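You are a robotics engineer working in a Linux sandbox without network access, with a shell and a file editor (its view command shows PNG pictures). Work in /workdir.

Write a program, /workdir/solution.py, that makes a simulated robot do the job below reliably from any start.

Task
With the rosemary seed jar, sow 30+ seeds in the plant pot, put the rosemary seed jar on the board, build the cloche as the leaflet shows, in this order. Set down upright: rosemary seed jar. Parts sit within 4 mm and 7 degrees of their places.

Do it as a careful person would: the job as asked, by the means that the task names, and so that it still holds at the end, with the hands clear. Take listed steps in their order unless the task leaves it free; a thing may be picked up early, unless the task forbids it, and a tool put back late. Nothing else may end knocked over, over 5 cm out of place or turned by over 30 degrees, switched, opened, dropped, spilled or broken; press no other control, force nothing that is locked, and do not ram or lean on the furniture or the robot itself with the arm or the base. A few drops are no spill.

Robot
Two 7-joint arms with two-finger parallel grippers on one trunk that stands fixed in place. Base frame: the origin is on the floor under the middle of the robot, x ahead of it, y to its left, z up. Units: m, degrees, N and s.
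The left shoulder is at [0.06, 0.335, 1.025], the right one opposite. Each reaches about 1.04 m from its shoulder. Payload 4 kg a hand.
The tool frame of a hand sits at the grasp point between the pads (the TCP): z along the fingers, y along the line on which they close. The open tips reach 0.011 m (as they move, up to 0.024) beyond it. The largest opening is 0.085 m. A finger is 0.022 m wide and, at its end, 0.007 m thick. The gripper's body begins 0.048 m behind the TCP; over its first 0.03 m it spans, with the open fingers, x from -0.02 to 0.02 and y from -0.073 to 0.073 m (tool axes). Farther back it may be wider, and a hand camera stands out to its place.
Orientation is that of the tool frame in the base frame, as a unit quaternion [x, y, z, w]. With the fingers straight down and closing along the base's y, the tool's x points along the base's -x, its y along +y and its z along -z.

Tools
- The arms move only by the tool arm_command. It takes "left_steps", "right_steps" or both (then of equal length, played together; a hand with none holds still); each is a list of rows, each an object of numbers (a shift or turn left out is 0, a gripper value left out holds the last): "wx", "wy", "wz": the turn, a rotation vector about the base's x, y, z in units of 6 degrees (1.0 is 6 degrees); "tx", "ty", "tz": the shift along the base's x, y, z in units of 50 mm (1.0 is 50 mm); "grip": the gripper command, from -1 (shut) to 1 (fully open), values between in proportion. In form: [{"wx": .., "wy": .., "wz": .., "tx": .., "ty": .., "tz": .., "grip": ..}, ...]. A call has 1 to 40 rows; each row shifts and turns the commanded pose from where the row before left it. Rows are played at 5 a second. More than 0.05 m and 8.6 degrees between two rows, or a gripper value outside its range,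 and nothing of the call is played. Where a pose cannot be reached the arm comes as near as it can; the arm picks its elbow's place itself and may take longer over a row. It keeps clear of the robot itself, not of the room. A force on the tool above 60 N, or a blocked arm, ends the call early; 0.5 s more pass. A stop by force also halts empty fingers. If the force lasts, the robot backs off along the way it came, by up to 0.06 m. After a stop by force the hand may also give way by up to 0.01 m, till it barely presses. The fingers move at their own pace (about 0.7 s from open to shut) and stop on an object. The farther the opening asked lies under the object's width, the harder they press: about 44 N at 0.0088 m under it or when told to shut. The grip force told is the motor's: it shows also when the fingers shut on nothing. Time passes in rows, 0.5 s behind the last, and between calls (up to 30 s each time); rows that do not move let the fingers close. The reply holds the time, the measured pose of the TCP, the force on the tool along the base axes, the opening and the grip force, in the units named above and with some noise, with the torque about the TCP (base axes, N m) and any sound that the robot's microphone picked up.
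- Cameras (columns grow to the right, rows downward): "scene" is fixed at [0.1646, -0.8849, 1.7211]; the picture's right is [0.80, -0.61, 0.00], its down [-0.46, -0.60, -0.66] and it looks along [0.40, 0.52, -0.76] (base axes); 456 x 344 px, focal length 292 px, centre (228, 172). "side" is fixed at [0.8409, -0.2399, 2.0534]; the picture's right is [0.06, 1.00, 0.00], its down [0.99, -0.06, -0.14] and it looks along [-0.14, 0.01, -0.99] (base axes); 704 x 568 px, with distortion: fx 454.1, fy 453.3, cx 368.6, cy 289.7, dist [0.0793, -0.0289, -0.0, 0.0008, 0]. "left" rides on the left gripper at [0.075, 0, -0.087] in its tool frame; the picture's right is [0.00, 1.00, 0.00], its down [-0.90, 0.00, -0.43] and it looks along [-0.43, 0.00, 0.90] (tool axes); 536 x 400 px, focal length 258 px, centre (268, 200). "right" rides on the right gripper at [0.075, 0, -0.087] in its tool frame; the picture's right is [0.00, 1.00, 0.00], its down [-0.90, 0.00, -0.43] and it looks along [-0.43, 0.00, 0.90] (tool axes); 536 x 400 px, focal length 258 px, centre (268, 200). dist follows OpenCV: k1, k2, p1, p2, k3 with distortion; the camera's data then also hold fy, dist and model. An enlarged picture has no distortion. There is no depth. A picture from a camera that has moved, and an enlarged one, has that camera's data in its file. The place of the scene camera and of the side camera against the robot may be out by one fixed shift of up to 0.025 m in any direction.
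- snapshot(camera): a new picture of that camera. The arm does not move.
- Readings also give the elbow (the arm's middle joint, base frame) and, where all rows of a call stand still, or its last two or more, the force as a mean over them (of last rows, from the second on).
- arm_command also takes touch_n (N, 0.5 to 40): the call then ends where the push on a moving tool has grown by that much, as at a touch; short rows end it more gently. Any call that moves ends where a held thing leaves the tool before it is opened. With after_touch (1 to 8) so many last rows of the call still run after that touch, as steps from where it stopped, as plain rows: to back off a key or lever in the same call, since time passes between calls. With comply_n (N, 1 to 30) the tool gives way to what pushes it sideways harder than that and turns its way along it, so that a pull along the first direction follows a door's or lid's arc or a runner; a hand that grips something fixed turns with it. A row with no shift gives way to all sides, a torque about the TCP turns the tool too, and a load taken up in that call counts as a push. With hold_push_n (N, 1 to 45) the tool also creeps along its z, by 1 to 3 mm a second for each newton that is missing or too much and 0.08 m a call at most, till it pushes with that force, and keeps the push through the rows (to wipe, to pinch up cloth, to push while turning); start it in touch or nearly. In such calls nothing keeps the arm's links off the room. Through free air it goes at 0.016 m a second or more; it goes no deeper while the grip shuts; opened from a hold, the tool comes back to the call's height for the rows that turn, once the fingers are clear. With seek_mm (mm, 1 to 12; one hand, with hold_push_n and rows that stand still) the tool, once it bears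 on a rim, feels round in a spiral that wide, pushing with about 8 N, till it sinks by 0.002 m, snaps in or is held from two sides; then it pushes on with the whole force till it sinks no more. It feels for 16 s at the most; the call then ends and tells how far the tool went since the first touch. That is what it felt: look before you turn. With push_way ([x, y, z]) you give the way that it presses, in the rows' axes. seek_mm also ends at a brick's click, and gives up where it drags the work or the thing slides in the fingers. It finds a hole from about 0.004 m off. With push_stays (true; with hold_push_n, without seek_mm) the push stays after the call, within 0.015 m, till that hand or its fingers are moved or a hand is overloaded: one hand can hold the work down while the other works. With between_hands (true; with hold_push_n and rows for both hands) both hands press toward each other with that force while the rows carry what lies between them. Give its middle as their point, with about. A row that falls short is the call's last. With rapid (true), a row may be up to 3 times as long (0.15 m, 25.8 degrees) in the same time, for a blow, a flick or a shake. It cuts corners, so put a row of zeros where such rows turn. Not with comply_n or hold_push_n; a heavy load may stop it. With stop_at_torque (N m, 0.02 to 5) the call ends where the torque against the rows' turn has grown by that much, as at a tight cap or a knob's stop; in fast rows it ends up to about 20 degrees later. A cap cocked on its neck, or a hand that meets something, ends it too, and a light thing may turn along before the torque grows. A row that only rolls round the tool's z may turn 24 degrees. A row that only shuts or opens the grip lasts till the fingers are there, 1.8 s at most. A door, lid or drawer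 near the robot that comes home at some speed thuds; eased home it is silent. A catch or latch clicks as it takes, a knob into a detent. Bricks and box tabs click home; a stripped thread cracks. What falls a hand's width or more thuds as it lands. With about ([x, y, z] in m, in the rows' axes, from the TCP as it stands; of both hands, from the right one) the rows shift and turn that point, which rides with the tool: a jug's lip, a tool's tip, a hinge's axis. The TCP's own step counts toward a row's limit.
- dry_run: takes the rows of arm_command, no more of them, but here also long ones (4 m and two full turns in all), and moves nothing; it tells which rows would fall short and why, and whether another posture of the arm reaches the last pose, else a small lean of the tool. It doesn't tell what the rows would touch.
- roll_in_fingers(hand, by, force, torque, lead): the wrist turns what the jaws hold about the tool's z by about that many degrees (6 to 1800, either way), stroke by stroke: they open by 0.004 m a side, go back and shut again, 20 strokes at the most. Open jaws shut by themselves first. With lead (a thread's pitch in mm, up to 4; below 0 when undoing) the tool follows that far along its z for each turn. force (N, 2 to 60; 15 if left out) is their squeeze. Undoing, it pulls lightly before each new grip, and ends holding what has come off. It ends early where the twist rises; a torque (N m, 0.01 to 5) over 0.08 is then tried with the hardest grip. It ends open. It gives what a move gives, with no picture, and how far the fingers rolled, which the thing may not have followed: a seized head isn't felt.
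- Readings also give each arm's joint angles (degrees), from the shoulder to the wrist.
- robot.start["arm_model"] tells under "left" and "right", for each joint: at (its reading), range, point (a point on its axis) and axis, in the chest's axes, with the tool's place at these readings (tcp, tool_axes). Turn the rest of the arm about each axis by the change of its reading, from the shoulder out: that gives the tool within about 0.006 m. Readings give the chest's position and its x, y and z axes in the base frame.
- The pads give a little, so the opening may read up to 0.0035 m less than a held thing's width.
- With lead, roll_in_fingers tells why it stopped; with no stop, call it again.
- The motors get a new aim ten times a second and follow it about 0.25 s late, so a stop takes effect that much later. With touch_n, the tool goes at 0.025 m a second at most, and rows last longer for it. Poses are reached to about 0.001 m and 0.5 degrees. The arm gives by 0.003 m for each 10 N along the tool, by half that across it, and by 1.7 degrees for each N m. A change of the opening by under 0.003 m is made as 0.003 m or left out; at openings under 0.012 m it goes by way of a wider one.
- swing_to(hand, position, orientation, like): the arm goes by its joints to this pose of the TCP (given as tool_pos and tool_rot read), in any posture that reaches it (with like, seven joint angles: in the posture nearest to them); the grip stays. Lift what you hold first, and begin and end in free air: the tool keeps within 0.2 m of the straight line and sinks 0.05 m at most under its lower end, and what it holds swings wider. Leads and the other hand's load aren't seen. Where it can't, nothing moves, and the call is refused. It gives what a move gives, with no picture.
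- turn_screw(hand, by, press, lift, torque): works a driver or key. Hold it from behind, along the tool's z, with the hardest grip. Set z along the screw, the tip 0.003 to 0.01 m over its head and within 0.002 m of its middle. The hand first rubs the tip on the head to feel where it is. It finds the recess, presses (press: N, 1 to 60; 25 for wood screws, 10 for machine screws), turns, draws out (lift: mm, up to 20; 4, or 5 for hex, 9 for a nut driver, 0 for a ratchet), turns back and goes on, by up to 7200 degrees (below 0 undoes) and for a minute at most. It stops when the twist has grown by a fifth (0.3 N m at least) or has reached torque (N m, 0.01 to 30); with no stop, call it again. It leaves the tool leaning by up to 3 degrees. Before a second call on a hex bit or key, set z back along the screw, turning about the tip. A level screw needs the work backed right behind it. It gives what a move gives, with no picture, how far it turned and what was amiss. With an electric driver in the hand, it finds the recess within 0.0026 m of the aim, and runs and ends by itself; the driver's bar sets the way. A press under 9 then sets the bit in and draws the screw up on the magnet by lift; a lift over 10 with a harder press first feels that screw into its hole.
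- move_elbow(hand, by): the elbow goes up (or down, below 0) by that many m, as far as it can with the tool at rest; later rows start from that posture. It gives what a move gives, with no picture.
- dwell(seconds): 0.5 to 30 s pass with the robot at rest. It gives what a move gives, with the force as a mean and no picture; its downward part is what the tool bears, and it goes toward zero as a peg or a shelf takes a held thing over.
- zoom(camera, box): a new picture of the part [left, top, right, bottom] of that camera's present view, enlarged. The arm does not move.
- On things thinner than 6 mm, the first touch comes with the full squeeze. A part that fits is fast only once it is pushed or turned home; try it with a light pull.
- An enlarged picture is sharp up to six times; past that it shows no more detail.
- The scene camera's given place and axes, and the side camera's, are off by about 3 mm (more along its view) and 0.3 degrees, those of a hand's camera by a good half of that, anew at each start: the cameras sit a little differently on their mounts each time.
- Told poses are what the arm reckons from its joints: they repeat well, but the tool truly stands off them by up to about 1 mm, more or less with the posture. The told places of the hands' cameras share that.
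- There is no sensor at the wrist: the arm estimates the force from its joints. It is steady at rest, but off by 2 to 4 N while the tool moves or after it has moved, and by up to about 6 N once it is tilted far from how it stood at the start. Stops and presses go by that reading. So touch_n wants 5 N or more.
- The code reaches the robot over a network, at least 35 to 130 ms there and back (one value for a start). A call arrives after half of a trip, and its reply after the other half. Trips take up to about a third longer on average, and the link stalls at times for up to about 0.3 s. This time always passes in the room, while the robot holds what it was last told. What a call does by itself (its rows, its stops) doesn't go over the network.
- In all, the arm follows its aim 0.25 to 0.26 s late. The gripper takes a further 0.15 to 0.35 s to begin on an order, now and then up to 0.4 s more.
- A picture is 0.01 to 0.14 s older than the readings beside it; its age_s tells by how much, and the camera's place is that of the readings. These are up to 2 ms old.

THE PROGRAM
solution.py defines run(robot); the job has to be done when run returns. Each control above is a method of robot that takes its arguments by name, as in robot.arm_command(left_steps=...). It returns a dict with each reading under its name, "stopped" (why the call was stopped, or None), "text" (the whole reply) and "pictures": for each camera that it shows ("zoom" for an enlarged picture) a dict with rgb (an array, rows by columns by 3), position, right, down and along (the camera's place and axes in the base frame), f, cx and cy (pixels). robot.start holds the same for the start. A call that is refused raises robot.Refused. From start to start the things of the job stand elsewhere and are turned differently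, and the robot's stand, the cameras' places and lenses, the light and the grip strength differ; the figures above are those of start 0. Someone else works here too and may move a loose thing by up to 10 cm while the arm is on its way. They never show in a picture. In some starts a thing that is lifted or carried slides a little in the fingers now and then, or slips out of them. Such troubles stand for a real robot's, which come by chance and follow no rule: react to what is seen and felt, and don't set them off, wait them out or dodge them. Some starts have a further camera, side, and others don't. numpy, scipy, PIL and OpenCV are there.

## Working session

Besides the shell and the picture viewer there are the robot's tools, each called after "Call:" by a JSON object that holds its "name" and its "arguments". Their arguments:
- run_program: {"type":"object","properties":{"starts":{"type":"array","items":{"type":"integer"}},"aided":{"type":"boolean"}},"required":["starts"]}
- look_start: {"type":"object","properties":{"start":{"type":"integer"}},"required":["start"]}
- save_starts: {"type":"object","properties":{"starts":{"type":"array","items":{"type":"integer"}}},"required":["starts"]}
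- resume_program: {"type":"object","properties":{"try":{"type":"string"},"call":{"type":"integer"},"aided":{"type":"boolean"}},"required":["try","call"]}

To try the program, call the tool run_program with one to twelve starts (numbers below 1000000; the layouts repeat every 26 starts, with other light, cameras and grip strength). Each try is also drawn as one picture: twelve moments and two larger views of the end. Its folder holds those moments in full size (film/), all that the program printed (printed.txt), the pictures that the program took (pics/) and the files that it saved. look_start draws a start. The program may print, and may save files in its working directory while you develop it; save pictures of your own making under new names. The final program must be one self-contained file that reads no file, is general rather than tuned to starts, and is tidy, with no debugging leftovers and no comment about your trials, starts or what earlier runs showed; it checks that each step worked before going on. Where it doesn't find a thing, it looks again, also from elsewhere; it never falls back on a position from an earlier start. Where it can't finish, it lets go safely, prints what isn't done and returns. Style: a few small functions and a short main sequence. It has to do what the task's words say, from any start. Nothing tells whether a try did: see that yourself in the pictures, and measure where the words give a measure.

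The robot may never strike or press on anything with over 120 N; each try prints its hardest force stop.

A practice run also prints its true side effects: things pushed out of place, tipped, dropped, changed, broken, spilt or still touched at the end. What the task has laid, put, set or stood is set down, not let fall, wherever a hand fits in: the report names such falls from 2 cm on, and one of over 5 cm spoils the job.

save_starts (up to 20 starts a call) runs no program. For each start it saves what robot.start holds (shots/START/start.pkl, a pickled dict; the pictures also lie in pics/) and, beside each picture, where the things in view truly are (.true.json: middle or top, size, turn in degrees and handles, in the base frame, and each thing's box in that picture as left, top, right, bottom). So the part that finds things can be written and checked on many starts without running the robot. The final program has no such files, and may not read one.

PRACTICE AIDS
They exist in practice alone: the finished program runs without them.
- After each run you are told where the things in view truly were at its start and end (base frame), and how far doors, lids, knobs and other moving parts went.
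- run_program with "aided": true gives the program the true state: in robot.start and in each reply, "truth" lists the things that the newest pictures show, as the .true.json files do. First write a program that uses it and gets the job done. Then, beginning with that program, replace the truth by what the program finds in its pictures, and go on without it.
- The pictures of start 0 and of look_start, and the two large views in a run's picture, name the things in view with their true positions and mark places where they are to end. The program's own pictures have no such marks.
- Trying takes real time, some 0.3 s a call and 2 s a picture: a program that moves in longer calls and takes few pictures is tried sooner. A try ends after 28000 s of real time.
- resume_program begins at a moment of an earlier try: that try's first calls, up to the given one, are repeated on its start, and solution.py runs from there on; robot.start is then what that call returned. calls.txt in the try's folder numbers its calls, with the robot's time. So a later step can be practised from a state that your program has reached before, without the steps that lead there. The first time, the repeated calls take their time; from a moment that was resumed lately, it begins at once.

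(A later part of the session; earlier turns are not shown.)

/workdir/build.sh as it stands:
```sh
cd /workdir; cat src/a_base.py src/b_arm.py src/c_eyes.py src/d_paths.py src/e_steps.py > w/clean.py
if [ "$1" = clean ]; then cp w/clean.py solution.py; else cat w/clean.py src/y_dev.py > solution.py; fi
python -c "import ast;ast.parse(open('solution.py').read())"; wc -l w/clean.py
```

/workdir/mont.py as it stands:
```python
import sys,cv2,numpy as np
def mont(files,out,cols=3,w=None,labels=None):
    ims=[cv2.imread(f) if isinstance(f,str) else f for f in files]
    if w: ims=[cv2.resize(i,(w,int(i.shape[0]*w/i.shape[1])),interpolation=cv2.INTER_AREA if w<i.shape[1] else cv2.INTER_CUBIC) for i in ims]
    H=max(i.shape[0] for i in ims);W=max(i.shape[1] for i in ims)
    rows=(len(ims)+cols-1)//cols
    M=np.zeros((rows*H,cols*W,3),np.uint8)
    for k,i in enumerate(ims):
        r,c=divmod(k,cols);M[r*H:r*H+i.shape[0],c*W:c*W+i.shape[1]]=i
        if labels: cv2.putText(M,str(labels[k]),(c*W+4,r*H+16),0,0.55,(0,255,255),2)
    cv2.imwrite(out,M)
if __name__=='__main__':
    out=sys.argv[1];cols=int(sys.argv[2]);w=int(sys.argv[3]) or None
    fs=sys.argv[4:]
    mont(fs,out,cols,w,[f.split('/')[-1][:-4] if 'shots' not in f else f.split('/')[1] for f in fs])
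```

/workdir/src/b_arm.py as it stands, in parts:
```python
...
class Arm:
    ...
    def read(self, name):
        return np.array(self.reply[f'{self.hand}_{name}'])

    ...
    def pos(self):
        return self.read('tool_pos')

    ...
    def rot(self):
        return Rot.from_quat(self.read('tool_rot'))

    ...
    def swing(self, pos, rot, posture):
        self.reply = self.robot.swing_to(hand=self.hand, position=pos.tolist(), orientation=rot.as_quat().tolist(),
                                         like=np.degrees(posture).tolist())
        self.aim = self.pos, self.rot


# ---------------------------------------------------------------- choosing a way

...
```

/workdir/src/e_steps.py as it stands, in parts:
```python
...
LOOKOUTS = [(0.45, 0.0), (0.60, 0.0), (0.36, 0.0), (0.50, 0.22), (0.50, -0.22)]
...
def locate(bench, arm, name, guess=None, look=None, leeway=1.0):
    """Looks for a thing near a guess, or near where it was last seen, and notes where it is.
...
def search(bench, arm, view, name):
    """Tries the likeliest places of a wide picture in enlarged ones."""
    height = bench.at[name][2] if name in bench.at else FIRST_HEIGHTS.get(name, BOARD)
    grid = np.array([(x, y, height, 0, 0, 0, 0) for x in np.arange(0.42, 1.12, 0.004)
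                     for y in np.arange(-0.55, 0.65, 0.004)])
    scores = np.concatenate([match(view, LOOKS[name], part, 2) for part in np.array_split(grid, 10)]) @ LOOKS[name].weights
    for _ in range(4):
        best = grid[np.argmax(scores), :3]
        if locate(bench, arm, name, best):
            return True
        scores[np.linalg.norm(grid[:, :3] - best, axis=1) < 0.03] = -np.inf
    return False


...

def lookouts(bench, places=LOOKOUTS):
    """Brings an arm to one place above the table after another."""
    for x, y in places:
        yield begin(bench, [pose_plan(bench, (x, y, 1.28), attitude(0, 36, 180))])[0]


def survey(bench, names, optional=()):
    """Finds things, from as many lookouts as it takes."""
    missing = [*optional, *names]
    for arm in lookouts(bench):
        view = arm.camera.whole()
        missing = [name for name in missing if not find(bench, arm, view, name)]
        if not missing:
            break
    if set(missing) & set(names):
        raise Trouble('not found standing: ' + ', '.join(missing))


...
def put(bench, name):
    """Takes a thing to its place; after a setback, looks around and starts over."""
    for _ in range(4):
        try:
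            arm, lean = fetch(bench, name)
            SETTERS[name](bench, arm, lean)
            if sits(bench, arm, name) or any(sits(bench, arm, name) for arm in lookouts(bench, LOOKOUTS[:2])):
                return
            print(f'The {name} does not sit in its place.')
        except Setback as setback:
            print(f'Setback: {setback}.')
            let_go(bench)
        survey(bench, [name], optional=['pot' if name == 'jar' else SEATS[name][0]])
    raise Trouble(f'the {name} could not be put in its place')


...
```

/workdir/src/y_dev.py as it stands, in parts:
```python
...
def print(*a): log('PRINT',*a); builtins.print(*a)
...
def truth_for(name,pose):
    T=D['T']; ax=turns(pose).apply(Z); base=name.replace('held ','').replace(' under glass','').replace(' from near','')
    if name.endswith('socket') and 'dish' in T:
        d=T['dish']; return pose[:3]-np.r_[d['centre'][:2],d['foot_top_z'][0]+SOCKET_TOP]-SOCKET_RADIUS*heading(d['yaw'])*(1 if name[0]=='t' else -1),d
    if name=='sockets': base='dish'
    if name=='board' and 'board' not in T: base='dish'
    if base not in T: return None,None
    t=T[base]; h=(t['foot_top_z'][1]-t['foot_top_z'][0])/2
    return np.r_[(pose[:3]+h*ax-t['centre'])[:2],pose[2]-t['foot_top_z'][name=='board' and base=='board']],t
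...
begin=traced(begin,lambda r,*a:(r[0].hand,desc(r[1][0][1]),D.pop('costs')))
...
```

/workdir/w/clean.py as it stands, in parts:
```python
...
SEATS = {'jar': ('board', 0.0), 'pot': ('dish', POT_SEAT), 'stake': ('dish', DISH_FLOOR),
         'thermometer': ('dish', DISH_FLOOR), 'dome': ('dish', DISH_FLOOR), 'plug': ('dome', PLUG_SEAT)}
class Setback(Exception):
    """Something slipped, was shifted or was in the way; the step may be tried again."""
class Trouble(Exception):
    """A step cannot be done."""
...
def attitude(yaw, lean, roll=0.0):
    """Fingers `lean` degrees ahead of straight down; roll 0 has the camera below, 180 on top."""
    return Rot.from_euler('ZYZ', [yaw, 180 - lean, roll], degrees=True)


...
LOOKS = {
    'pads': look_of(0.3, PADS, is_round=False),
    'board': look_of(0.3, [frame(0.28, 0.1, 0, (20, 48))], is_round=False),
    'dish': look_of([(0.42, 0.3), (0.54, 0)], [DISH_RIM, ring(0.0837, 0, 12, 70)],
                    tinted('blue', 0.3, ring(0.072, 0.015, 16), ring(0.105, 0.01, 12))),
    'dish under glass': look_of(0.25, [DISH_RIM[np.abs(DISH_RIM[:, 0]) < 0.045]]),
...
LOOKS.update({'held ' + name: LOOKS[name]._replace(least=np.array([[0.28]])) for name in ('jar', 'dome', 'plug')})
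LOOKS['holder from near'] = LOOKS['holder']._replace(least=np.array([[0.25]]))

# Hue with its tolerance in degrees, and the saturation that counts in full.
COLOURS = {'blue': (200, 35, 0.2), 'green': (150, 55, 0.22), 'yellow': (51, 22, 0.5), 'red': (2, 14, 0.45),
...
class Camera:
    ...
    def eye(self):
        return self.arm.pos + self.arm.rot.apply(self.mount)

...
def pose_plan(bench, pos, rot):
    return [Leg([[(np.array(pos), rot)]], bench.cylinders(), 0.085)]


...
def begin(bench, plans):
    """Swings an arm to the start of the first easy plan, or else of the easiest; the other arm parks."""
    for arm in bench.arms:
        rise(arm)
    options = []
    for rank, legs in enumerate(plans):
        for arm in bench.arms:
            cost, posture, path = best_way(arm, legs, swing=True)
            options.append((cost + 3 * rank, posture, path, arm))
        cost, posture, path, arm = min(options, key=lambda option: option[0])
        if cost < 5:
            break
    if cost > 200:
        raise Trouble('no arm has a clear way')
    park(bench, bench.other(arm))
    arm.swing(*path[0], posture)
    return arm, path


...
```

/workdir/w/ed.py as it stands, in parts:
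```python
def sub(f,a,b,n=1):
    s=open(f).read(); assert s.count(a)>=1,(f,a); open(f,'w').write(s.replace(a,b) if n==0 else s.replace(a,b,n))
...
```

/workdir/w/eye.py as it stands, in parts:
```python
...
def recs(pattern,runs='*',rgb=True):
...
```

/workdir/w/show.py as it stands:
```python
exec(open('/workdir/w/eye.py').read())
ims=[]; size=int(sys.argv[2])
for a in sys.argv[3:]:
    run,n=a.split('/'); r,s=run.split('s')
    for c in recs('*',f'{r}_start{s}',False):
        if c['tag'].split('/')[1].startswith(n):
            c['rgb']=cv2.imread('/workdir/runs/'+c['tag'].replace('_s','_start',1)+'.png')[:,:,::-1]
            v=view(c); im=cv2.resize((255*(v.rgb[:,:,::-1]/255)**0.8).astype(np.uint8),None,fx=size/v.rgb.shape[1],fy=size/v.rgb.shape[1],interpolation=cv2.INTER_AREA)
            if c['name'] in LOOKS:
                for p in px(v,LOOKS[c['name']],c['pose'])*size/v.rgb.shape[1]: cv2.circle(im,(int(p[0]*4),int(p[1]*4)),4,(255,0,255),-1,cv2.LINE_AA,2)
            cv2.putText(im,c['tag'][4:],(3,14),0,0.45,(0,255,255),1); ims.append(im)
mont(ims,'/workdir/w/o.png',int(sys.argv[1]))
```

View /workdir/runs/034_start79/001_whole.png

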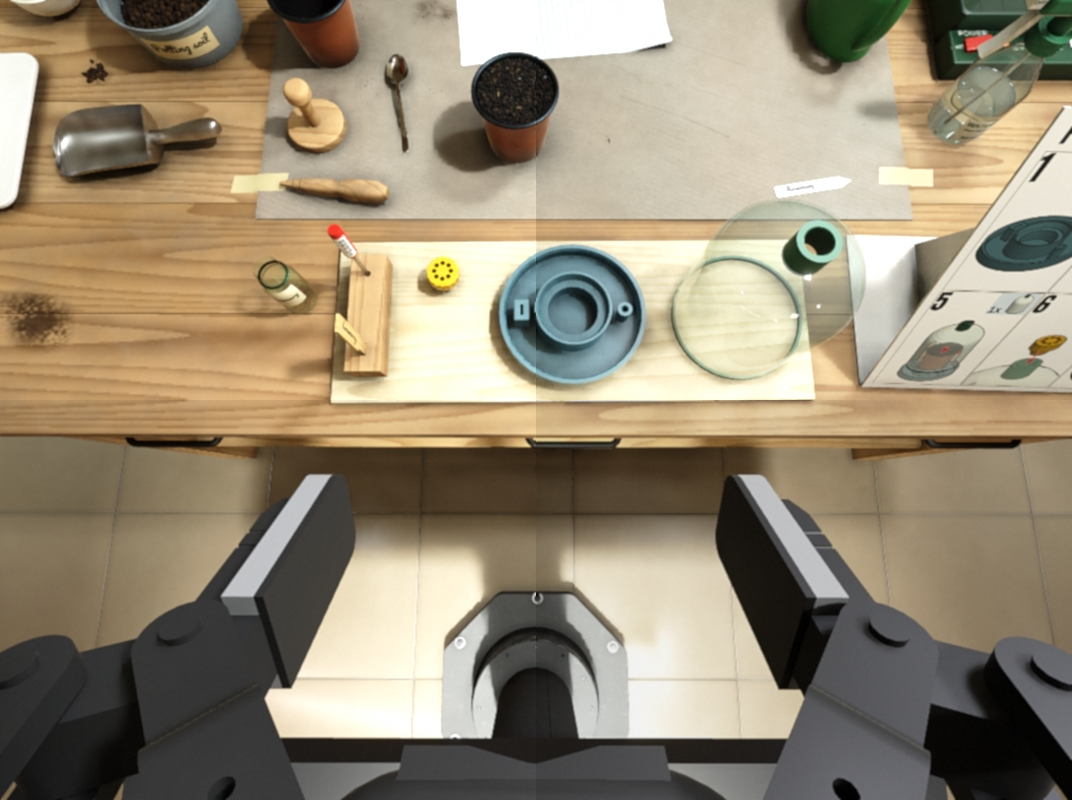

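View /workdir/w/o.png

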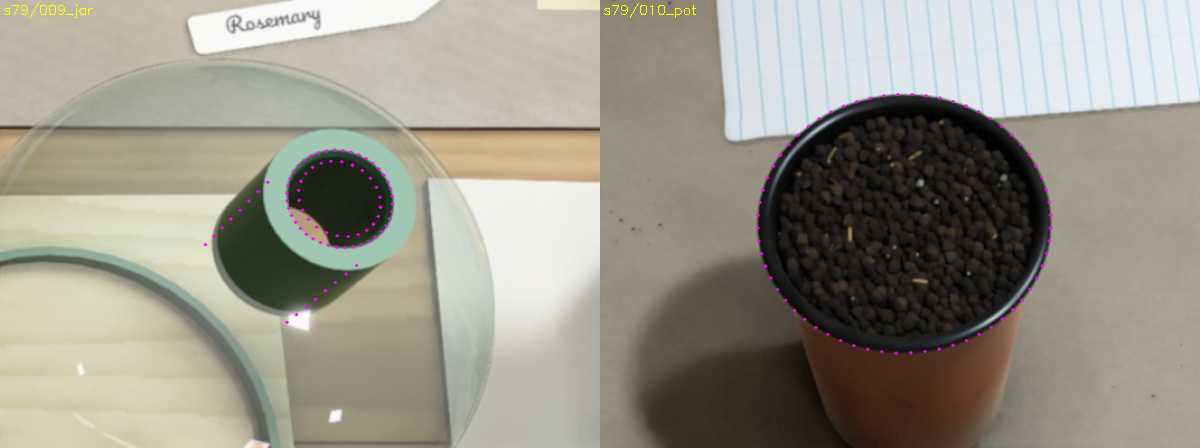

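```bash
cd /workdir; cat w/eye.py; ls w; ls shots | wc -l; ls runs/*/0*_whole.pkl | wc -l
```

```text
import sys,time,glob,pickle; sys.path[:0]=['/workdir/w','/workdir']
exec(open('/workdir/w/clean.py').read())
from mont import mont
np.set_printoptions(linewidth=200,suppress=True,precision=2)
def recs(pattern,runs='*',rgb=True):
    out=[]
    for f in sorted(glob.glob(f'/workdir/runs/{runs}/[0-9][0-9][0-9]_{pattern}.pkl')):
        c=pickle.load(open(f,'rb'))
        if 'eye' not in c: continue
        c['tag']=f.split('runs/')[-1][:-4].replace('start','s')
        if rgb: c['rgb']=cv2.imread(f[:-4]+'.png')[:,:,::-1]
        out.append(c)
    return out
def view(c): return View(c,c['eye'])
def foot(c,n):
    t=c['truth'][n]; return np.r_[t['centre'][:2],t['foot_top_z'][0],0,0,t['yaw']]
def px(view,look,pose): return view.pixels(outline_at(view,look,*placing(view,look,np.array([np.r_[pose,0][:7]],float)))[0])[0]
def over(view,look,pose,size=400,margin=1.15,gamma=0.7,label=None):
    u=px(view,look,pose); H,W=view.rgb.shape[:2]; v=np.clip(u,0,[W,H]); m=(v.min(0)+v.max(0))/2; r=max(12,(v.max(0)-v.min(0)).max()/2*margin); k=size/(2*r)
    M=np.array([[k,0,size/2-k*m[0]],[0,k,size/2-k*m[1]]])
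    im=cv2.warpAffine((255*(view.rgb[:,:,::-1]/255)**gamma).astype(np.uint8),M,(size,size),flags=cv2.INTER_CUBIC)
    for p in (u-m)*k+size/2: cv2.circle(im,(int(p[0]*4),int(p[1]*4)),5,(255,0,255),-1,cv2.LINE_AA,2)
    if label: cv2.putText(im,label,(3,14),0,0.45,(0,255,255),1)
    return im
def sc(v,look,q):
    return float(match(v,look,np.array([q],float))[0,0])
def bfit(v,look,g,reach,gain=0.0): return fit(v,look._replace(least=np.array([[-9.0]])),g,reach,gain)
def tune(make,p0,items,reach,rounds=3,span=0.0015):
    p=np.array(p0,float)
    for r in range(rounds):
        if reach is not None:
            for it in items: it[1]=bfit(it[0],make(*p),it[2] if len(it)>2 else it[1],reach)
        for k in range(len(p)):
            ds=np.linspace(-span,span,31)
            s=[np.mean([sc(it[0],make(*(p+d*np.eye(len(p))[k])),it[1]) for it in items]) for d in ds]
            p[k]+=ds[np.argmax(s)]
        print((p*1000).round(2),round(max(s),3))
    return p
a.png
a.txt
b.png
b.txt
brk.py
clean.py
core.py
data.py
e1.py
e2.py
e3.py
e4.py
e5.py
ed.py
eye.py
m.png
m2.png
o.png
o1.txt
o2.txt
p.py
p1.txt
p2.txt
plan.py
plantest.py
show.py
src_019
src_021
src_023
src_026
stats.py
sum.sh
t1.py
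t10.py
t11.py
t12.py
t13.py
t14.py
t15.py
t16.py
t17.py
t18.py
t19.py
t2.py
t20.py
t21.py
t22.py
t23.py
t3.py
t4.py
t5.py
t6.py
t7.py
t8.py
t9.py
world.py
x1.py
x2.py
x3.py
x4.py
x5.py
26
308
```

```bash
cd /workdir; cat > w/t24.py <<'EOF'
exec(open('/workdir/w/eye.py').read())
import collections
R=collections.defaultdict(lambda:([],[]))
for c in recs('*','0[23]*',False):
    if c.get('ctx')!='search' or 'shares' not in c: continue
    e=c['err']
    if not c['truth']: continue
    false= e is None or np.linalg.norm(e[:2])>0.02
    R[c['name']][int(false)].append((tuple(np.round(c['shares'][:2],2).tolist()),c['tag'],c['ok'],None if e is None else (1000*e).round().tolist()))
for n,(t,f) in R.items():
    print('==',n,len(t),len(f),LOOKS[n].least.tolist())
    print(' true lowest',[(x[0],x[1][:11],x[2]) for x in sorted(t)[:8]])
    print(' true pct',np.percentile([x[0][0] for x in t],[5,25,50,75]))
    print(' false highest',[(x[0],x[1][:11],x[2],x[3]) for x in sorted(f,key=lambda x:x[0])[::-1][:8]])
EOF
python w/t24.py
```

```text
== dish 238 203 [[0.42, 0.3], [0.54, 0.0]]
 true lowest [((0.14, 0.59), '021_s47/080', False), ((0.16, 0.28), '021_s46/078', False), ((0.16, 0.29), '034_s80/040', False), ((0.16, 0.69), '022_s44/038', False), ((0.19, 0.23), '021_s46/088', False), ((0.2, 0.61), '021_s47/078', False), ((0.2, 0.69), '021_s47/070', False), ((0.21, 0.62), '021_s47/092', False)]
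 true pct [0.33 0.47 0.67 0.74]
 false highest [((0.44, 0.05), '021_s48/034', False, [474.0, 627.0, 0.0]), ((0.44, 0.0), '021_s49/015', False, [448.0, 554.0, 0.0]), ((0.43, 0.2), '026_s38/022', False, [480.0, 589.0, 0.0]), ((0.43, 0.0), '024_s58/036', False, [472.0, 597.0, 0.0]), ((0.42, 0.0), '021_s49/104', False, [457.0, 541.0, -2.0]), ((0.42, 0.0), '021_s49/094', False, [450.0, 556.0, -2.0]), ((0.41, 0.0), '022_s49/034', False, [474.0, 608.0, 0.0]), ((0.41, 0.0), '021_s49/024', False, [455.0, 540.0, 0.0])]
== thermometer 124 81 [[0.46, 0.5], [0.6, 0.0]]
 true lowest [((0.27, 0.87), '022_s49/092', False), ((0.33, 1.0), '022_s47/087', True), ((0.34, 1.0), '022_s47/072', True), ((0.55, 1.0), '021_s47/088', True), ((0.57, 1.0), '022_s54/005', True), ((0.58, 1.0), '024_s63/063', True), ((0.59, 1.0), '024_s59/005', True), ((0.6, 1.0), '024_s62/005', True)]
 true pct [0.59 0.63 0.68 0.7 ]
 false highest [((0.51, 0.0), '030_s55/005', False, [-197.0, -377.0, 1.0]), ((0.51, 0.0), '026_s57/005', False, [-228.0, -324.0, 1.0]), ((0.51, 0.0), '025_s57/005', False, [-227.0, -324.0, 1.0]), ((0.51, 0.0), '024_s57/005', False, [-228.0, -324.0, 1.0]), ((0.47, 0.0), '027_s69/112', False, [-146.0, -190.0, -0.0]), ((0.43, 0.0), '034_s78/005', False, [-201.0, -546.0, 1.0]), ((0.42, 0.0), '026_s63/005', False, [-110.0, 23.0, 1.0]), ((0.42, 0.0), '024_s58/006', False, [-186.0, -293.0, 1.0])]
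== dome 113 6 [[0.35, 0.3], [0.5, 0.0]]
 true lowest [((0.37, 1.0), '021_s46/079', True), ((0.46, 0.92), '027_s72/129', True), ((0.47, 1.0), '021_s44/075', True), ((0.48, 0.72), '027_s71/154', True), ((0.5, 0.67), '027_s69/166', True), ((0.5, 0.67), '033_s69/137', True), ((0.5, 0.68), '027_s68/144', True), ((0.51, 0.69), '027_s68/139', True)]
 true pct [0.5  0.57 0.64 0.67]
 false highest [((0.28, 0.24), '021_s49/008', False, [-39.0, 229.0, 0.0]), ((0.22, 0.0), '021_s49/089', False, [3.0, 218.0, 0.0]), ((0.19, 0.0), '021_s49/090', False, [-4.0, 336.0, 0.0]), ((0.16, 0.55), '021_s49/007', False, [-11.0, 218.0, 0.0]), ((0.13, 0.63), '021_s49/091', False, [279.0, -66.0, 0.0]), ((0.12, 0.65), '021_s49/009', False, [281.0, -69.0, 0.0])]
== plug 93 0 [[0.35, 0.3], [0.56, 0.0]]
 true lowest [((0.5, 0.99), '022_s50/008', True), ((0.51, 0.97), '022_s54/008', True), ((0.51, 0.99), '033_s80/008', True), ((0.52, 0.98), '023_s23/008', True), ((0.53, 0.98), '033_s73/008', True), ((0.53, 0.99), '023_s0/008_', True), ((0.53, 0.99), '024_s59/008', True), ((0.53, 0.99), '033_s73/148', True)]
 true pct [0.53 0.55 0.57 0.6 ]
 false highest []
== jar 94 10 [[0.4, 0.5], [0.58, 0.0]]
 true lowest [((0.64, 0.78), '022_s51/009', True), ((0.65, 0.65), '026_s53/010', True), ((0.65, 0.71), '022_s53/009', True), ((0.67, 0.35), '034_s78/010', True), ((0.67, 0.4), '024_s56/009', True), ((0.67, 0.49), '021_s39/009', False), ((0.67, 0.6), '023_s24/010', True), ((0.67, 0.65), '030_s72/009', True)]
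 true pct [0.67 0.69 0.71 0.74]
 false highest [((0.48, 0.54), '034_s79/009', True, [37.0, -592.0, 3.0]), ((0.37, 0.0), '021_s39/010', False, [27.0, -262.0, 3.0]), ((0.36, 0.0), '027_s73/009', False, [-98.0, -504.0, 3.0]), ((0.36, 0.0), '023_s24/009', False, [-14.0, -211.0, 3.0]), ((0.25, 0.31), '026_s38/009', False, [-23.0, -358.0, 3.0]), ((0.24, 0.43), '024_s64/009', False, [-23.0, -357.0, 3.0]), ((0.24, 0.32), '021_s38/009', False, [-23.0, -358.0, 3.0]), ((0.23, 0.81), '021_s39/012', False, [-13.0, -398.0, 3.0])]
== pot 129 56 [[0.45, 0.6], [0.65, 0.4]]
 true lowest [((0.15, 0.99), '022_s44/061', False), ((0.17, 1.0), '022_s44/070', False), ((0.38, 1.0), '022_s44/053', False), ((0.41, 1.0), '022_s44/058', False), ((0.41, 1.0), '022_s44/068', False), ((0.44, 1.0), '022_s44/063', False), ((0.45, 1.0), '022_s44/048', False), ((0.45, 1.0), '026_s63/022', False)]
 true pct [0.45 0.66 0.78 0.86]
 false highest [((0.84, 0.0), '021_s40/043', False, [783.0, 438.0, 813.0]), ((0.83, 0.03), '027_s70/052', False, [470.0, 367.0, -391.0]), ((0.77, 0.17), '026_s63/021', False, [96.0, 239.0, 1.0]), ((0.36, 0.13), '027_s70/062', False, [173.0, -167.0, -390.0]), ((0.34, 1.0), '022_s44/064', False, [352.0, 512.0, -4.0]), ((0.34, 0.16), '021_s40/038', False, [717.0, -181.0, 813.0]), ((0.33, 0.28), '027_s70/057', False, [308.0, -3.0, -390.0]), ((0.33, 0.25), '027_s70/047', False, [550.0, -253.0, -390.0])]
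```

```bash
cd /workdir; cat > w/t25.py <<'EOF'
exec(open('/workdir/w/eye.py').read())
import collections
R=collections.defaultdict(list)
for c in recs('*','0[23]*',False):
    if 'shares' not in c or not c['truth'] or c['tag'][:3]<'023': continue
    e=c['err']
    false= e is not None and np.linalg.norm(e[:2])>0.006
    R[c['name'],str(c.get('ctx')),bool(false)].append((tuple(np.round(c['shares'][:2],2).tolist()),c['tag'],c['ok'],None if e is None else (1000*e).round().tolist()))
for k in sorted(R):
    t=R[k]
    if k[2]: print(k,len(t),'HIGH',[(x[0],x[1][:11],x[2],x[3]) for x in sorted(t,key=lambda x:x[0])[::-1] if x[2]][:4])
    else: print(k,len(t),np.percentile([x[0][0] for x in t],[5,25,50]),'low',[(x[0],x[1][:11],x[2]) for x in sorted(t,key=lambda x:x[0])[:3]])
EOF
python w/t25.py | sed 's/np.str_//g'
```

```text
('board', 'None', False) 55 [0.68 0.71 0.72] low [((0.66,), '024_s59/004', True), ((0.68,), '024_s60/004', True), ((0.68,), '024_s63/004', True)]
('board', 'None', True) 1 HIGH [((0.67,), '025_s67/004', True, [5.0, 3.0, 0.0])]
('dish', 'search', False) 149 [0.37 0.59 0.69] low [((0.32, 0.07), '024_s64/038', False), ((0.32, 0.5), '034_s80/037', False), ((0.33, 0.75), '025_s65/034', False)]
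('dish', 'search', True) 99 HIGH [((0.48, 0.78), '034_s75/002', True, [-3.0, 11.0, 0.0]), ((0.47, 0.94), '034_s80/002', True, [-7.0, 2.0, 0.0])]
('dish', 'watch', False) 47 [0.34 0.38 0.41] low [((0.29, 0.14), '026_s56/019', False), ((0.31, 0.07), '024_s64/033', False), ((0.34, 0.29), '024_s47/032', False)]
('dish under glass', 'None', False) 42 [0.33 0.39 0.43] low [((0.29,), '034_s77/065', True), ((0.3,), '027_s72/109', True), ((0.33,), '024_s56/073', True)]
('dome', 'close_in', False) 164 [0.53 0.64 0.67] low [((0.46, 0.68), '034_s80/065', True), ((0.49, 0.75), '034_s80/064', True), ((0.5, 0.81), '024_s47/062', True)]
('dome', 'close_in', True) 4 HIGH [((0.38, 0.85), '025_s66/059', True, [-15.0, -13.0, 4.0])]
('dome', 'search', False) 82 [0.5  0.56 0.64] low [((0.46, 0.92), '027_s72/129', True), ((0.48, 0.72), '027_s71/154', True), ((0.5, 0.67), '027_s69/166', True)]
('dome', 'sits', False) 31 [0.49 0.49 0.53] low [((0.48, 0.77), '024_s56/074', True), ((0.49, 0.65), '024_s61/068', True), ((0.49, 0.85), '024_s62/066', True)]
('held dome', 'None', False) 37 [0.36 0.4  0.43] low [((0.33, 0.63), '024_s47/073', True), ((0.35, 0.72), '033_s73/145', True), ((0.36, 0.63), '034_s80/076', True)]
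('held dome', 'inspect', False) 84 [0.41 0.46 0.51] low [((0.31, 0.39), '027_s71/134', True), ((0.4, 0.48), '034_s80/066', True), ((0.41, 0.49), '034_s77/063', True)]
('held jar', 'inspect', False) 243 [0.58 0.61 0.62] low [((0.38, 0.99), '027_s73/017', True), ((0.55, 0.88), '034_s81/020', True), ((0.56, 0.8), '033_s77/030', True)]
('held plug', 'inspect', False) 104 [0.41 0.47 0.51] low [((0.36, 0.84), '024_s47/072', True), ((0.38, 0.84), '024_s47/074', True), ((0.39, 0.77), '033_s73/144', True)]
('held pot', 'None', False) 60 [0.2  0.69 0.76] low [((0.18, 0.75), '023_s0/025_', False), ((0.19, 0.84), '023_s0/018_', False), ((0.19, 0.84), '023_s0/021_', False)]
('held pot', 'None', True) 6 HIGH []
('held pot', 'inspect', False) 245 [0.67 0.74 0.77] low [((0.35, 0.81), '026_s63/018', False), ((0.36, 1.0), '026_s63/041', False), ((0.43, 0.9), '027_s70/043', False)]
('held pot', 'inspect', True) 2 HIGH []
('held stake', 'inspect', False) 133 [0.69 0.79 0.84] low [((0.55, 1.0), '034_s77/047', True), ((0.6, 1.0), '024_s63/043', True), ((0.62, 1.0), '024_s47/047', True)]
('held stake', 'inspect', True) 1 HIGH [((0.69, 1.0), '024_s63/042', True, [-6.0, 1.0, 14.0])]
('held thermometer', 'inspect', False) 141 [0.51 0.59 0.66] low [((0.47,), '027_s69/103', True), ((0.49,), '024_s57/052', True), ((0.49,), '024_s61/056', True)]
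('holder', 'None', False) 73 [0.52 0.54 0.56] low [((0.48,), '023_s0/006_', True), ((0.49,), '025_s67/006', True), ((0.5,), '023_s24/006', True)]
('holder', 'close_in', False) 136 [0.44 0.59 0.62] low [((0.3,), '027_s73/088', False), ((0.33,), '027_s73/080', False), ((0.35,), '027_s73/072', False)]
('holder from near', 'close_in', False) 56 [0.43 0.54 0.59] low [((0.28,), '033_s73/085', True), ((0.34,), '033_s73/071', True), ((0.37,), '033_s73/084', True)]
('jar', 'close_in', False) 240 [0.59 0.64 0.66] low [((0.48, 0.61), '025_s49/012', True), ((0.52, 0.62), '024_s49/012', True), ((0.53, 0.98), '024_s49/011', True)]
('jar', 'search', False) 68 [0.67 0.7  0.72] low [((0.65, 0.65), '026_s53/010', True), ((0.67, 0.4), '024_s56/009', True), ((0.67, 0.6), '023_s24/010', True)]
('jar', 'search', True) 7 HIGH [((0.67, 0.35), '034_s78/010', True, [-3.0, -7.0, 3.0]), ((0.48, 0.54), '034_s79/009', True, [37.0, -592.0, 3.0])]
('jar', 'sits', False) 34 [0.6  0.63 0.65] low [((0.59, 0.83), '027_s68/034', True), ((0.6, 0.8), '025_s49/023', True), ((0.6, 0.93), '025_s65/023', True)]
('plug', 'close_in', False) 158 [0.42 0.48 0.52] low [((0.19, 0.28), '024_s49/070', False), ((0.25, 0.27), '024_s49/074', False), ((0.26, 0.22), '024_s49/078', False)]
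('plug', 'close_in', True) 3 HIGH []
('plug', 'search', False) 68 [0.53 0.55 0.57] low [((0.51, 0.99), '033_s80/008', True), ((0.52, 0.98), '023_s23/008', True), ((0.53, 0.98), '033_s73/008', True)]
('plug', 'search', True) 1 HIGH [((0.54, 0.98), '025_s67/008', True, [5.0, 4.0, 0.0])]
('plug', 'sits', False) 30 [0.45 0.47 0.53] low [((0.43, 0.72), '024_s62/075', True), ((0.45, 0.32), '027_s68/154', True), ((0.45, 0.91), '024_s56/083', True)]
('pot', 'None', False) 53 [0.73 0.84 0.86] low [((0.63, 1.0), '023_s3/027_', True), ((0.66, 0.83), '024_s44/018', True), ((0.68, 0.79), '025_s67/018', True)]
('pot', 'None', True) 1 HIGH []
('pot', 'close_in', False) 397 [0.62 0.75 0.81] low [((0.44, 1.0), '026_s63/031', False), ((0.45, 1.0), '026_s63/027', False), ((0.46, 1.0), '026_s63/035', True)]
('pot', 'count_seeds', False) 34 [0.61 0.74 0.82] low [((0.56, 1.0), '024_s44/024', True), ((0.58, 1.0), '033_s73/035', True), ((0.62, 1.0), '024_s56/024', True)]
('pot', 'search', False) 97 [0.56 0.7  0.8 ] low [((0.45, 1.0), '026_s63/022', False), ((0.45, 1.0), '026_s63/030', True), ((0.45, 1.0), '026_s63/034', True)]
('pot', 'search', True) 24 HIGH [((0.61, 1.0), '025_s67/010', True, [8.0, 3.0, 0.0])]
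('pot', 'sits', False) 48 [0.66 0.8  0.83] low [((0.49, 1.0), '026_s63/052', True), ((0.63, 1.0), '025_s67/036', True), ((0.64, 1.0), '030_s55/041', True)]
('pot', 'sits', True) 1 HIGH [((0.66, 1.0), '026_s63/051', True, [8.0, -3.0, -2.0])]
('sockets', 'None', False) 56 [0.66 0.69 0.72] low [((0.63,), '034_s79/003', True), ((0.65,), '026_s53/003', True), ((0.65,), '033_s80/003', True)]
('sockets', 'None', True) 2 HIGH []
('stake', 'sits', False) 31 [0.55 0.6  0.64] low [((0.53,), '033_s73/090', True), ((0.55,), '024_s64/050', True), ((0.55,), '025_s63/047', True)]
('stake hole', 'None', False) 8 [0.56 0.59 0.59] low [((0.55,), '033_s73/077', True), ((0.58,), '033_s77/073', True), ((0.59,), '027_s68/077', True)]
('stake socket', 'None', False) 46 [0.48 0.52 0.57] low [((0.45,), '024_s44/050', True), ((0.48,), '024_s56/056', True), ((0.48,), '024_s63/044', True)]
('thermometer', 'None', False) 6 [0.68 0.72 0.74] low [((0.67, 1.0), '026_s56/037', True), ((0.71, 1.0), '026_s64/037', True), ((0.74, 1.0), '026_s57/032', True)]
('thermometer', 'close_in', False) 178 [0.54 0.6  0.65] low [((0.49, 1.0), '024_s59/052', True), ((0.49, 1.0), '024_s62/052', True), ((0.51, 0.93), '025_s57/052', True)]
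('thermometer', 'close_in', True) 2 HIGH [((0.7, 1.0), '034_s80/056', True, [-6.0, 3.0, 3.0]), ((0.64, 1.0), '025_s49/048', True, [-5.0, -5.0, 1.0])]
('thermometer', 'search', False) 70 [0.6  0.63 0.68] low [((0.59, 1.0), '024_s59/005', True), ((0.6, 1.0), '024_s63/006', True), ((0.6, 1.0), '024_s63/047', True)]
('thermometer', 'search', True) 29 HIGH [((0.74, 1.0), '034_s80/012', True, [1.0, -6.0, -1.0]), ((0.74, 0.88), '026_s38/005', True, [6.0, -7.0, 1.0]), ((0.73, 1.0), '033_s80/005', True, [3.0, -9.0, -1.0]), ((0.7, 1.0), '030_s71/005', True, [4.0, 6.0, 1.0])]
('thermometer', 'sits', False) 37 [0.65 0.69 0.71] low [((0.57, 1.0), '027_s71/119', True), ((0.64, 1.0), '024_s59/058', True), ((0.65, 1.0), '025_s67/054', True)]
('thermometer hole', 'None', False) 8 [0.55 0.57 0.61] low [((0.55,), '027_s72/090', True), ((0.56,), '033_s73/100', True), ((0.57,), '027_s71/100', True)]
('thermometer socket', 'None', False) 45 [0.59 0.7  0.75] low [((0.57,), '034_s80/060', True), ((0.58,), '034_s77/057', True), ((0.59,), '033_s77/095', True)]
```

```bash
cd /workdir; head -32 runs/034_start75/log.txt | cut -c1-150; echo; head -16 runs/034_start80/log.txt| cut -c1-150; grep -n "dish" runs/034_start80/log.txt | cut -c1-150; echo; head -14 runs/025_start67/log.txt | cut -c1-150; python w/show.py 3 500 034s75/002 034s80/002 034s78/010
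```

```text
   18 c2 begin ('left', 'y0 l36', ['l0', 'r0', 'r0'])
   18 c7   see 002_dish 0.48 0.78 d [2.5 -4.0 0.0] err [-2.5 11.0 0.0] 
   18 c8   NOT 003_sockets 0.26 d [-4.0 1.0 0.0] err [-6.5 12.0 0.0] dyaw 0.6 
   18 c9   see 004_dome 0.71 0.77 d [-1.3 0.4 0.0] err [0.7 2.4 0.0] 
   18 c10   see 005_plug 0.57 1.00 d [2.2 0.2 0.0] err [1.2 1.2 0.0] 
   18 c11   see 006_jar 0.73 0.89 d [0.6 -1.1 0.0] err [-0.4 -0.1 3.0] 
   18 c12   see 007_pot 0.78 1.00 d [1.6 0.3 0.0] err [1.6 1.3 0.0] 
   29 c13 begin ('left', 'y0 l36', ['l2', 'r2'])
   29 c18   see 009_dish 0.79 0.68 d [2.5 -12.0 0.0] err [1.5 3.0 0.0] 
   29 c19   see 010_sockets 0.66 d [-0.0 -0.6 0.0] err [1.5 2.4 0.0] dyaw 0.3 
   29 c20   see 011_board 0.72 d [0.2 2.6 0.0] err [1.7 5.6 0.0] dyaw 0.2 
   29 c21   see 012_thermometer 0.61 1.00 d [4.8 14.5 0.0] err [6.6 10.4 1.0] tilt 6.4/4 
   29 c22   see 013_holder 0.54 d [-5.4 -5.3 0.0]  
   62 c24 begin ('right', 'y0 l70', ['l4', 'r2', 'l1'])
   63 c26   see 014_jar 0.66 0.96 d [-0.3 -0.5 0.0] err [-0.7 -0.6 3.0] 
   67 c28   see 015_jar 0.68 0.71 d [1.4 0.1 -2.9] err [0.7 -0.5 0.1] 
   69 c30   see 016_jar 0.65 0.79 d [0.5 0.4 -0.7] err [1.2 -0.1 -0.6] 
   71 c32   see 017_jar 0.70 0.86 d [-0.5 -0.6 0.8] err [0.7 -0.7 0.3] 
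   73 c34   see 018_jar 0.63 0.86 d [-0.4 0.5 0.6] err [0.3 -0.2 0.8] 
   78 c39   see 019_held-jar 0.64 0.92 d [0.1 -0.1 -0.2] err [0.5 -0.2 0.3] tilt 0.3/0 w 39.6 f 23.9
   93 c43   see 020_held-jar 0.68 0.94 d [-0.1 -0.2 0.1] err [0.1 0.5 0.7] tilt 0.5/0 w 39.6 f 23.4
  102 c49   see 021_pot 0.89 0.71 d [-1.7 -1.9 1.6] err [-0.1 -0.6 1.6] 
  129 c66   see 022_held-jar 0.67 0.92 d [0.4 0.2 0.0] err [0.0 0.2 0.3] tilt 0.3/0 w 39.6 f 23.8
  136 c69   see 023_held-jar 0.63 0.84 d [-0.3 -0.1 -0.0] err [-0.1 -0.5 0.6] tilt 0.3/0 w 39.6 f 23.9
  136 c69 bring_over ('y-12 l69', ['r0', 'r0'])
  147 c74   see 024_held-jar 0.67 0.93 d [0.1 -0.0 -0.1] err [0.2 -0.8 0.5] tilt 0.4/0 w 39.6 f 23.7
  153 c79 stop: stopped in row 10 (right hand): the force on the tool change F [2.6, 0.2, -0.7] w 0.0396 []
  153 c79 lower (True, 'foot 0.8086 aim 0.8030', [2.6, 0.2, -0.7])
  153 c80   see 025_held-jar 0.67 0.95 d [0.2 -0.0 0.2] err [0.9 -0.7 0.8] tilt 0.7/1 w 39.6 f 24.3
  158 c83   see 026_jar 0.66 0.93 d [0.2 0.4 0.3] err [0.8 -0.9 0.3] 
  158 c83 sits ('jar', True)
  181 c86 begin ('left', 'y0 l36', ['l2', 'r2', 'r1'])

   17 c3 begin ('left', 'y0 l36', ['l0', 'r0', 'r1'])
   17 c8   see 002_dish 0.47 0.94 d [-5.7 -0.6 0.0] err [-6.7 2.4 0.0] 
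   17 c9   NOT 003_sockets 0.24 d [-0.7 -0.9 0.0] err [-7.5 1.5 0.0] dyaw 2.7 
   17 c10   see 004_dome 0.59 0.84 d [-0.5 1.6 0.0] err [0.5 -1.4 0.0] 
   17 c11   see 005_plug 0.55 0.99 d [1.1 -0.1 0.0] err [1.1 -3.1 -1.0] 
   17 c12   see 006_jar 0.71 0.59 d [-0.3 -1.2 0.0] err [-0.3 -4.2 3.0] 
   17 c13   see 007_pot 0.75 1.00 d [2.6 -0.9 0.0] err [1.6 -2.9 0.0] 
   28 c14 begin ('left', 'y0 l36', ['l2', 'r2'])
   28 c19   see 009_dish 0.64 0.78 d [1.8 -8.8 0.0] err [0.8 -1.8 0.0] 
   28 c20   see 010_sockets 0.69 d [0.0 -0.3 0.0] err [0.8 -2.1 0.0] dyaw -0.0 
   28 c21   see 011_board 0.74 d [0.5 -0.8 0.0] err [1.3 -2.6 0.0] dyaw -0.1 
   28 c22   see 012_thermometer 0.74 1.00 d [10.6 -4.1 0.0] err [0.9 -6.5 -1.0] tilt 5.4/5 
   28 c23   see 013_holder 0.60 d [8.0 2.6 0.0]  
   64 c25 begin ('right', 'y12 l70', ['l6', 'r2', 'l1'])
   65 c27   see 014_jar 0.62 0.85 d [-0.6 3.1 0.0] err [-0.8 -1.1 3.0] 
   68 c29   see 015_jar 0.64 0.61 d [1.5 0.8 -3.8] err [0.6 -0.3 -0.8] 
2:   17 c8   see 002_dish 0.47 0.94 d [-5.7 -0.6 0.0] err [-6.7 2.4 0.0] 
9:   28 c19   see 009_dish 0.64 0.78 d [1.8 -8.8 0.0] err [0.8 -1.8 0.0] 
44:  223 c112   NOT 035_dish 0.34 0.50 d [0.8 2.6 0.0] err [1.6 0.8 0.0] 
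45:  223 c117   NOT 037_dish 0.32 0.50 d [-1.3 1.7 0.0] err [1.7 0.7 0.0] 
46:  223 c118   NOT 038_dish 0.23 0.28 d [8.8 3.6 0.0] err [-12.2 -17.4 0.0] 
47:  223 c119   NOT 039_dish 0.18 0.00 d [0.5 -0.4 0.0] err [-72.5 118.6 0.0] 
48:  223 c120   NOT 040_dish 0.16 0.29 d [-8.6 10.3 0.0] err [6.4 -18.7 0.0] 
89:  389 c215   see 068_dish-under-glass 0.43 d [-1.3 3.1 0.0] err [-0.5 1.3 0.0] 

   17 c3 begin ('right', 'y0 l36', ['l0', 'r0', 'l1'])
   17 c8   see 002_dish 0.69 0.56 d [2.9 -9.3 0.0] err [4.9 2.7 0.0] 
   17 c9   see 003_sockets 0.69 d [-0.2 -0.2 0.0] err [4.8 2.5 0.0] dyaw 0.1 
   17 c10   see 004_board 0.67 d [0.3 0.5 0.0] err [5.2 3.2 0.0] dyaw -0.0 
   17 c11   see 005_thermometer 0.63 1.00 d [0.3 -2.2 0.0] err [6.8 5.4 1.0] tilt 0.8/4 
   17 c12   see 006_holder 0.49 d [-5.1 -5.2 0.0]  
   17 c13   see 007_dome 0.62 0.66 d [1.7 -0.8 0.0] err [3.7 2.2 0.0] 
   17 c14   see 008_plug 0.54 0.98 d [1.3 0.9 0.0] err [5.3 3.9 0.0] 
   17 c15   see 009_jar 0.70 0.54 d [0.7 0.9 0.0] err [3.7 2.9 3.0] 
   17 c16   see 010_pot 0.61 1.00 d [1.6 1.5 0.0] err [7.6 2.5 0.0] 
   42 c17 begin ('right', 'y12 l70', ['l32', 'r2'])
   43 c19   see 011_jar 0.59 0.76 d [-2.9 -1.1 0.0] err [0.8 1.8 3.0] 
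   46 c21   see 012_jar 0.67 0.50 d [0.7 -1.4 -4.1] err [1.4 0.4 -1.1] 
   48 c23   see 013_jar 0.69 0.49 d [-0.4 -0.1 -0.1] err [1.0 0.3 -1.2] 
```

View /workdir/w/o.png

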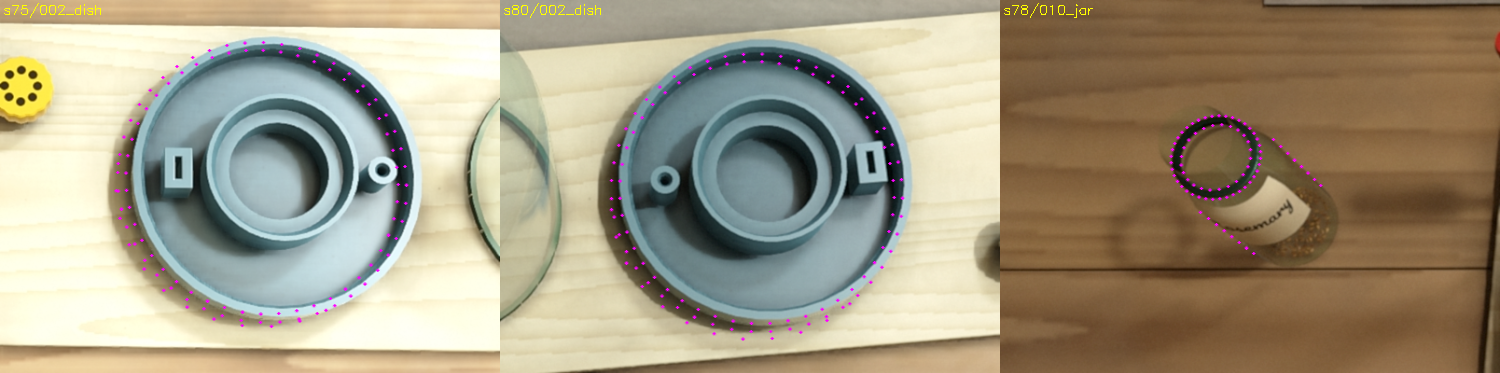

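```bash
cd /workdir; grep -h MOVED runs/02[1-9]*/log.txt runs/03[0124]*/log.txt | awk '{print $4,$5,$6,$7}' | tr -d '[]' | awk '{d=sqrt($2*$2+$3*$3); if(d>12) print $1}' | sort | uniq -c; grep MOVED runs/02[4-9]*/log.txt runs/03[0124]*/log.txt | grep -E "MOVED (dish|holder|board|stake|thermometer|dome|plug)" | cut -c1-130 | head -30
cat > w/t26.py <<'EOF'
exec(open('/workdir/w/eye.py').read())
import collections
R=collections.defaultdict(list)
for c in recs('*','0[23]*',False):
    if c.get('ctx')!='search' or 'shares' not in c or not c['truth'] or c['tag'][:3]<'023' or c['err'] is None: continue
    g=c['err'][:2]-(c['pose']-c['guess'])[:2]
    if np.abs(g).max()<0.03 and int(c['tag'].split('/')[1][:3])<13: R[c['name']].append(1000*np.abs(g).max())
for k in R: print(k,len(R[k]),np.sort(R[k])[-10:])
EOF
python w/t26.py
```

```text
      4 dome
      3 holder
      3 plug
      8 pot
      2 thermometer
runs/024_start49/log.txt:  373 c223 MOVED plug [-38.0 34.0 0.0] yaw -1.0 tilt 0
runs/024_start49/log.txt:  403 c242 MOVED holder [1.0 -4.0 10.0] yaw -1.0 tilt 62
runs/024_start49/log.txt:  429 c255 MOVED holder [-1.0 -12.0 -5.0] yaw 179.0 tilt 90
runs/024_start56/log.txt:  268 c149 MOVED stake [0.0 3.0 1.0] yaw 0.0 tilt 0
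runs/024_start57/log.txt:  390 c221 MOVED plug [-4.0 2.0 0.0] yaw 0.0 tilt 0
runs/024_start57/log.txt:  392 c223 MOVED plug [-61.0 35.0 0.0] yaw -3.0 tilt 0
runs/024_start57/log.txt:  419 c242 MOVED plug [0.0 -3.0 0.0] yaw 0.0 tilt 0
runs/024_start57/log.txt:  419 c242 MOVED holder [1.0 -4.0 10.0] yaw -10.0 tilt 60
runs/024_start57/log.txt:  425 c247 MOVED holder [-3.0 0.0 -5.0] yaw 73.0 tilt 90
runs/024_start60/log.txt:  325 c201 MOVED dome [21.0 23.0 0.0] yaw 0.0 tilt 0
runs/025_start66/log.txt:  314 c198 MOVED dome [11.0 24.0 0.0] yaw 0.0 tilt 0
runs/025_start66/log.txt:  316 c200 MOVED dome [1.0 4.0 0.0] yaw 0.0 tilt 0
runs/027_start68/log.txt:  872 c496 MOVED plug [-56.0 19.0 0.0] yaw 4.0 tilt 0
runs/027_start69/log.txt:  681 c407 MOVED holder [2.0 -2.0 0.0] yaw -1.0 tilt 0
runs/027_start71/log.txt:  670 c363 MOVED thermometer [0.0 -5.0 0.0] yaw 21.0 tilt 9
runs/027_start71/log.txt:  707 c384 MOVED holder [-1.0 -5.0 0.0] yaw -1.0 tilt 0
runs/027_start72/log.txt:  612 c340 MOVED holder [-2.0 -7.0 0.0] yaw -4.0 tilt 0
runs/034_start81/log.txt:  383 c201 MOVED dome [-25.0 17.0 0.0] yaw 0.0 tilt 0
dish 58 [10. 10. 10. 10. 11. 11. 12. 13. 15. 15.]
thermometer 56 [6.11 6.14 6.2  6.82 6.83 7.06 7.63 8.39 9.57 9.79]
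dome 56 [3. 3. 3. 3. 3. 4. 4. 4. 5. 5.]
plug 56 [3. 3. 3. 4. 4. 4. 4. 4. 4. 4.]
jar 55 [4. 4. 4. 4. 5. 5. 6. 6. 7. 9.]
pot 56 [4. 4. 4. 4. 4. 4. 5. 5. 5. 6.]
```

```bash
cd /workdir; grep -h "PRINT" runs/02[4-9]*/log.txt runs/03[0124]*/log.txt | grep -v Done | sed 's/^ *[0-9]* c[0-9]* //' | cut -c1-70 | sort | uniq -c | sort -rn; cat w/ed.py; grep -l "dish was moved" runs/*/log.txt
```

```text
     21 PRINT Setback: the dish was moved.
      9 PRINT Setback: the pot is not where it was.
      6 PRINT Setback: the dome is not where it was.
      5 PRINT Setback: the stake socket is not where it was.
      5 PRINT Setback: the plug was moved.
      4 PRINT Setback: the thermometer socket is not where it was.
      4 PRINT Setback: the stake has slipped.
      4 PRINT Setback: the dish is not where it was.
      3 PRINT Setback: the stake is not where it was.
      2 PRINT Stopped: the stake could not be put in its place. Not done: stak
      2 PRINT Setback: the pot has slipped.
      1 PRINT Stopped: the plug could not be put in its place. Not done: plug.
      1 PRINT Stopped: not found standing: pot. Not done: pot, stake, thermome
      1 PRINT Stopped: no arm has a clear way. Not done: jar, pot, stake, ther
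      1 PRINT Setback: the thermometer has slipped.
      1 PRINT Setback: the plug is not where it was.
      1 PRINT Setback: the dome was moved.
      1 PRINT Setback: the dome has slipped.
      1 PRINT Setback: the dome does not go down.
      1 PRINT Setback: the arm falls short.
def sub(f,a,b,n=1):
    s=open(f).read(); assert s.count(a)>=1,(f,a); open(f,'w').write(s.replace(a,b) if n==0 else s.replace(a,b,n))
def between(f,a,b,new):
    s=open(f).read(); i=s.index(a); j=s.index(b,i) if b else len(s); open(f,'w').write(s[:i]+new+s[j:])
A,B,C,Dd,E,Yd=['/workdir/src/'+x for x in 'a_base.py b_arm.py c_eyes.py d_paths.py e_steps.py y_dev.py'.split()]
runs/027_start68/log.txt
runs/027_start69/log.txt
runs/027_start71/log.txt
runs/027_start72/log.txt
runs/027_start73/log.txt
runs/030_start40/log.txt
runs/030_start55/log.txt
runs/030_start56/log.txt
runs/030_start63/log.txt
runs/030_start69/log.txt
runs/030_start70/log.txt
runs/030_start71/log.txt
runs/030_start72/log.txt
runs/033_start69/log.txt
runs/033_start73/log.txt
runs/033_start77/log.txt
```

```bash
cd /workdir; grep -c REFUSED runs/0[23]*/log.txt | grep -v ":0"; cp -r src w/src_034; python - <<'EOF'
exec(open('w/ed.py').read())
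sub(C,"""LOOKS['holder from near'] = LOOKS['holder']._replace(least=np.array([[0.25]]))
""","""LOOKS['holder from near'] = LOOKS['holder']._replace(least=np.array([[0.25]]))
LOOKS['jar from afar'] = LOOKS['jar']._replace(least=np.array([[0.57]]))
""")
sub(E,'''    """Tries the likeliest places of a wide picture in enlarged ones."""
''','''    """Tries the likeliest places of a wide picture in enlarged ones; the dome's neck must not pass for the jar."""
''')
sub(E,"        if locate(bench, arm, name, best):\n","        if locate(bench, arm, name, best, 'jar from afar' if name == 'jar' else name, 1.7 if name == 'dish' else 1):\n")
sub(Dd,"raise Trouble('no arm has a clear way')","raise Setback('no arm has a clear way')")
sub(E,'''def lookouts(bench, places=LOOKOUTS):
    """Brings an arm to one place above the table after another."""
    for x, y in places:
        yield begin(bench, [pose_plan(bench, (x, y, 1.28), attitude(0, 36, 180))])[0]
''','''def lookouts(bench, places):
    """Brings an arm to one place above the table after another."""
    for x, y in places:
        with suppress(Setback):
            yield begin(bench, [pose_plan(bench, (x, y, 1.28), attitude(0, 36, 180))])[0]
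''')
sub(E,"def survey(bench, names, optional=()):","def survey(bench, names, optional=(), first=0):")
sub(E,"    for arm in lookouts(bench):\n","    for arm in lookouts(bench, LOOKOUTS[first:] + LOOKOUTS[:first]):\n")
sub(E,"""    for _ in range(4):
        try:
            arm, lean = fetch""","""    for attempt in range(4):
        try:
            arm, lean = fetch""")
sub(E,"optional=['pot' if name == 'jar' else SEATS[name][0]])","optional=['pot' if name == 'jar' else SEATS[name][0]], first=attempt)")
sub(B,"""        self.reply = self.robot.swing_to(hand=self.hand, position=pos.tolist(), orientation=rot.as_quat().tolist(),
                                         like=np.degrees(posture).tolist())
""","""        try:
            self.reply = self.robot.swing_to(hand=self.hand, position=pos.tolist(), orientation=rot.as_quat().tolist(),
                                             like=np.degrees(posture).tolist())
        except self.robot.Refused as refusal:
            raise Setback(f'the arm cannot swing there ({refusal})')
""")
sub(Yd,".replace(' from near','')",".replace(' from near','').replace(' from afar','')")
EOF
sh build.sh; awk 'length>120{print FILENAME": "FNR": "length}' src/[a-e]*.py
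```

```text
1141 w/clean.py
src/b_arm.py: 147: 125
src/b_arm.py: 189: 125
src/c_eyes.py: 70: 125
src/c_eyes.py: 87: 124
src/c_eyes.py: 270: 122
src/e_steps.py: 40: 123
src/e_steps.py: 123: 122
```

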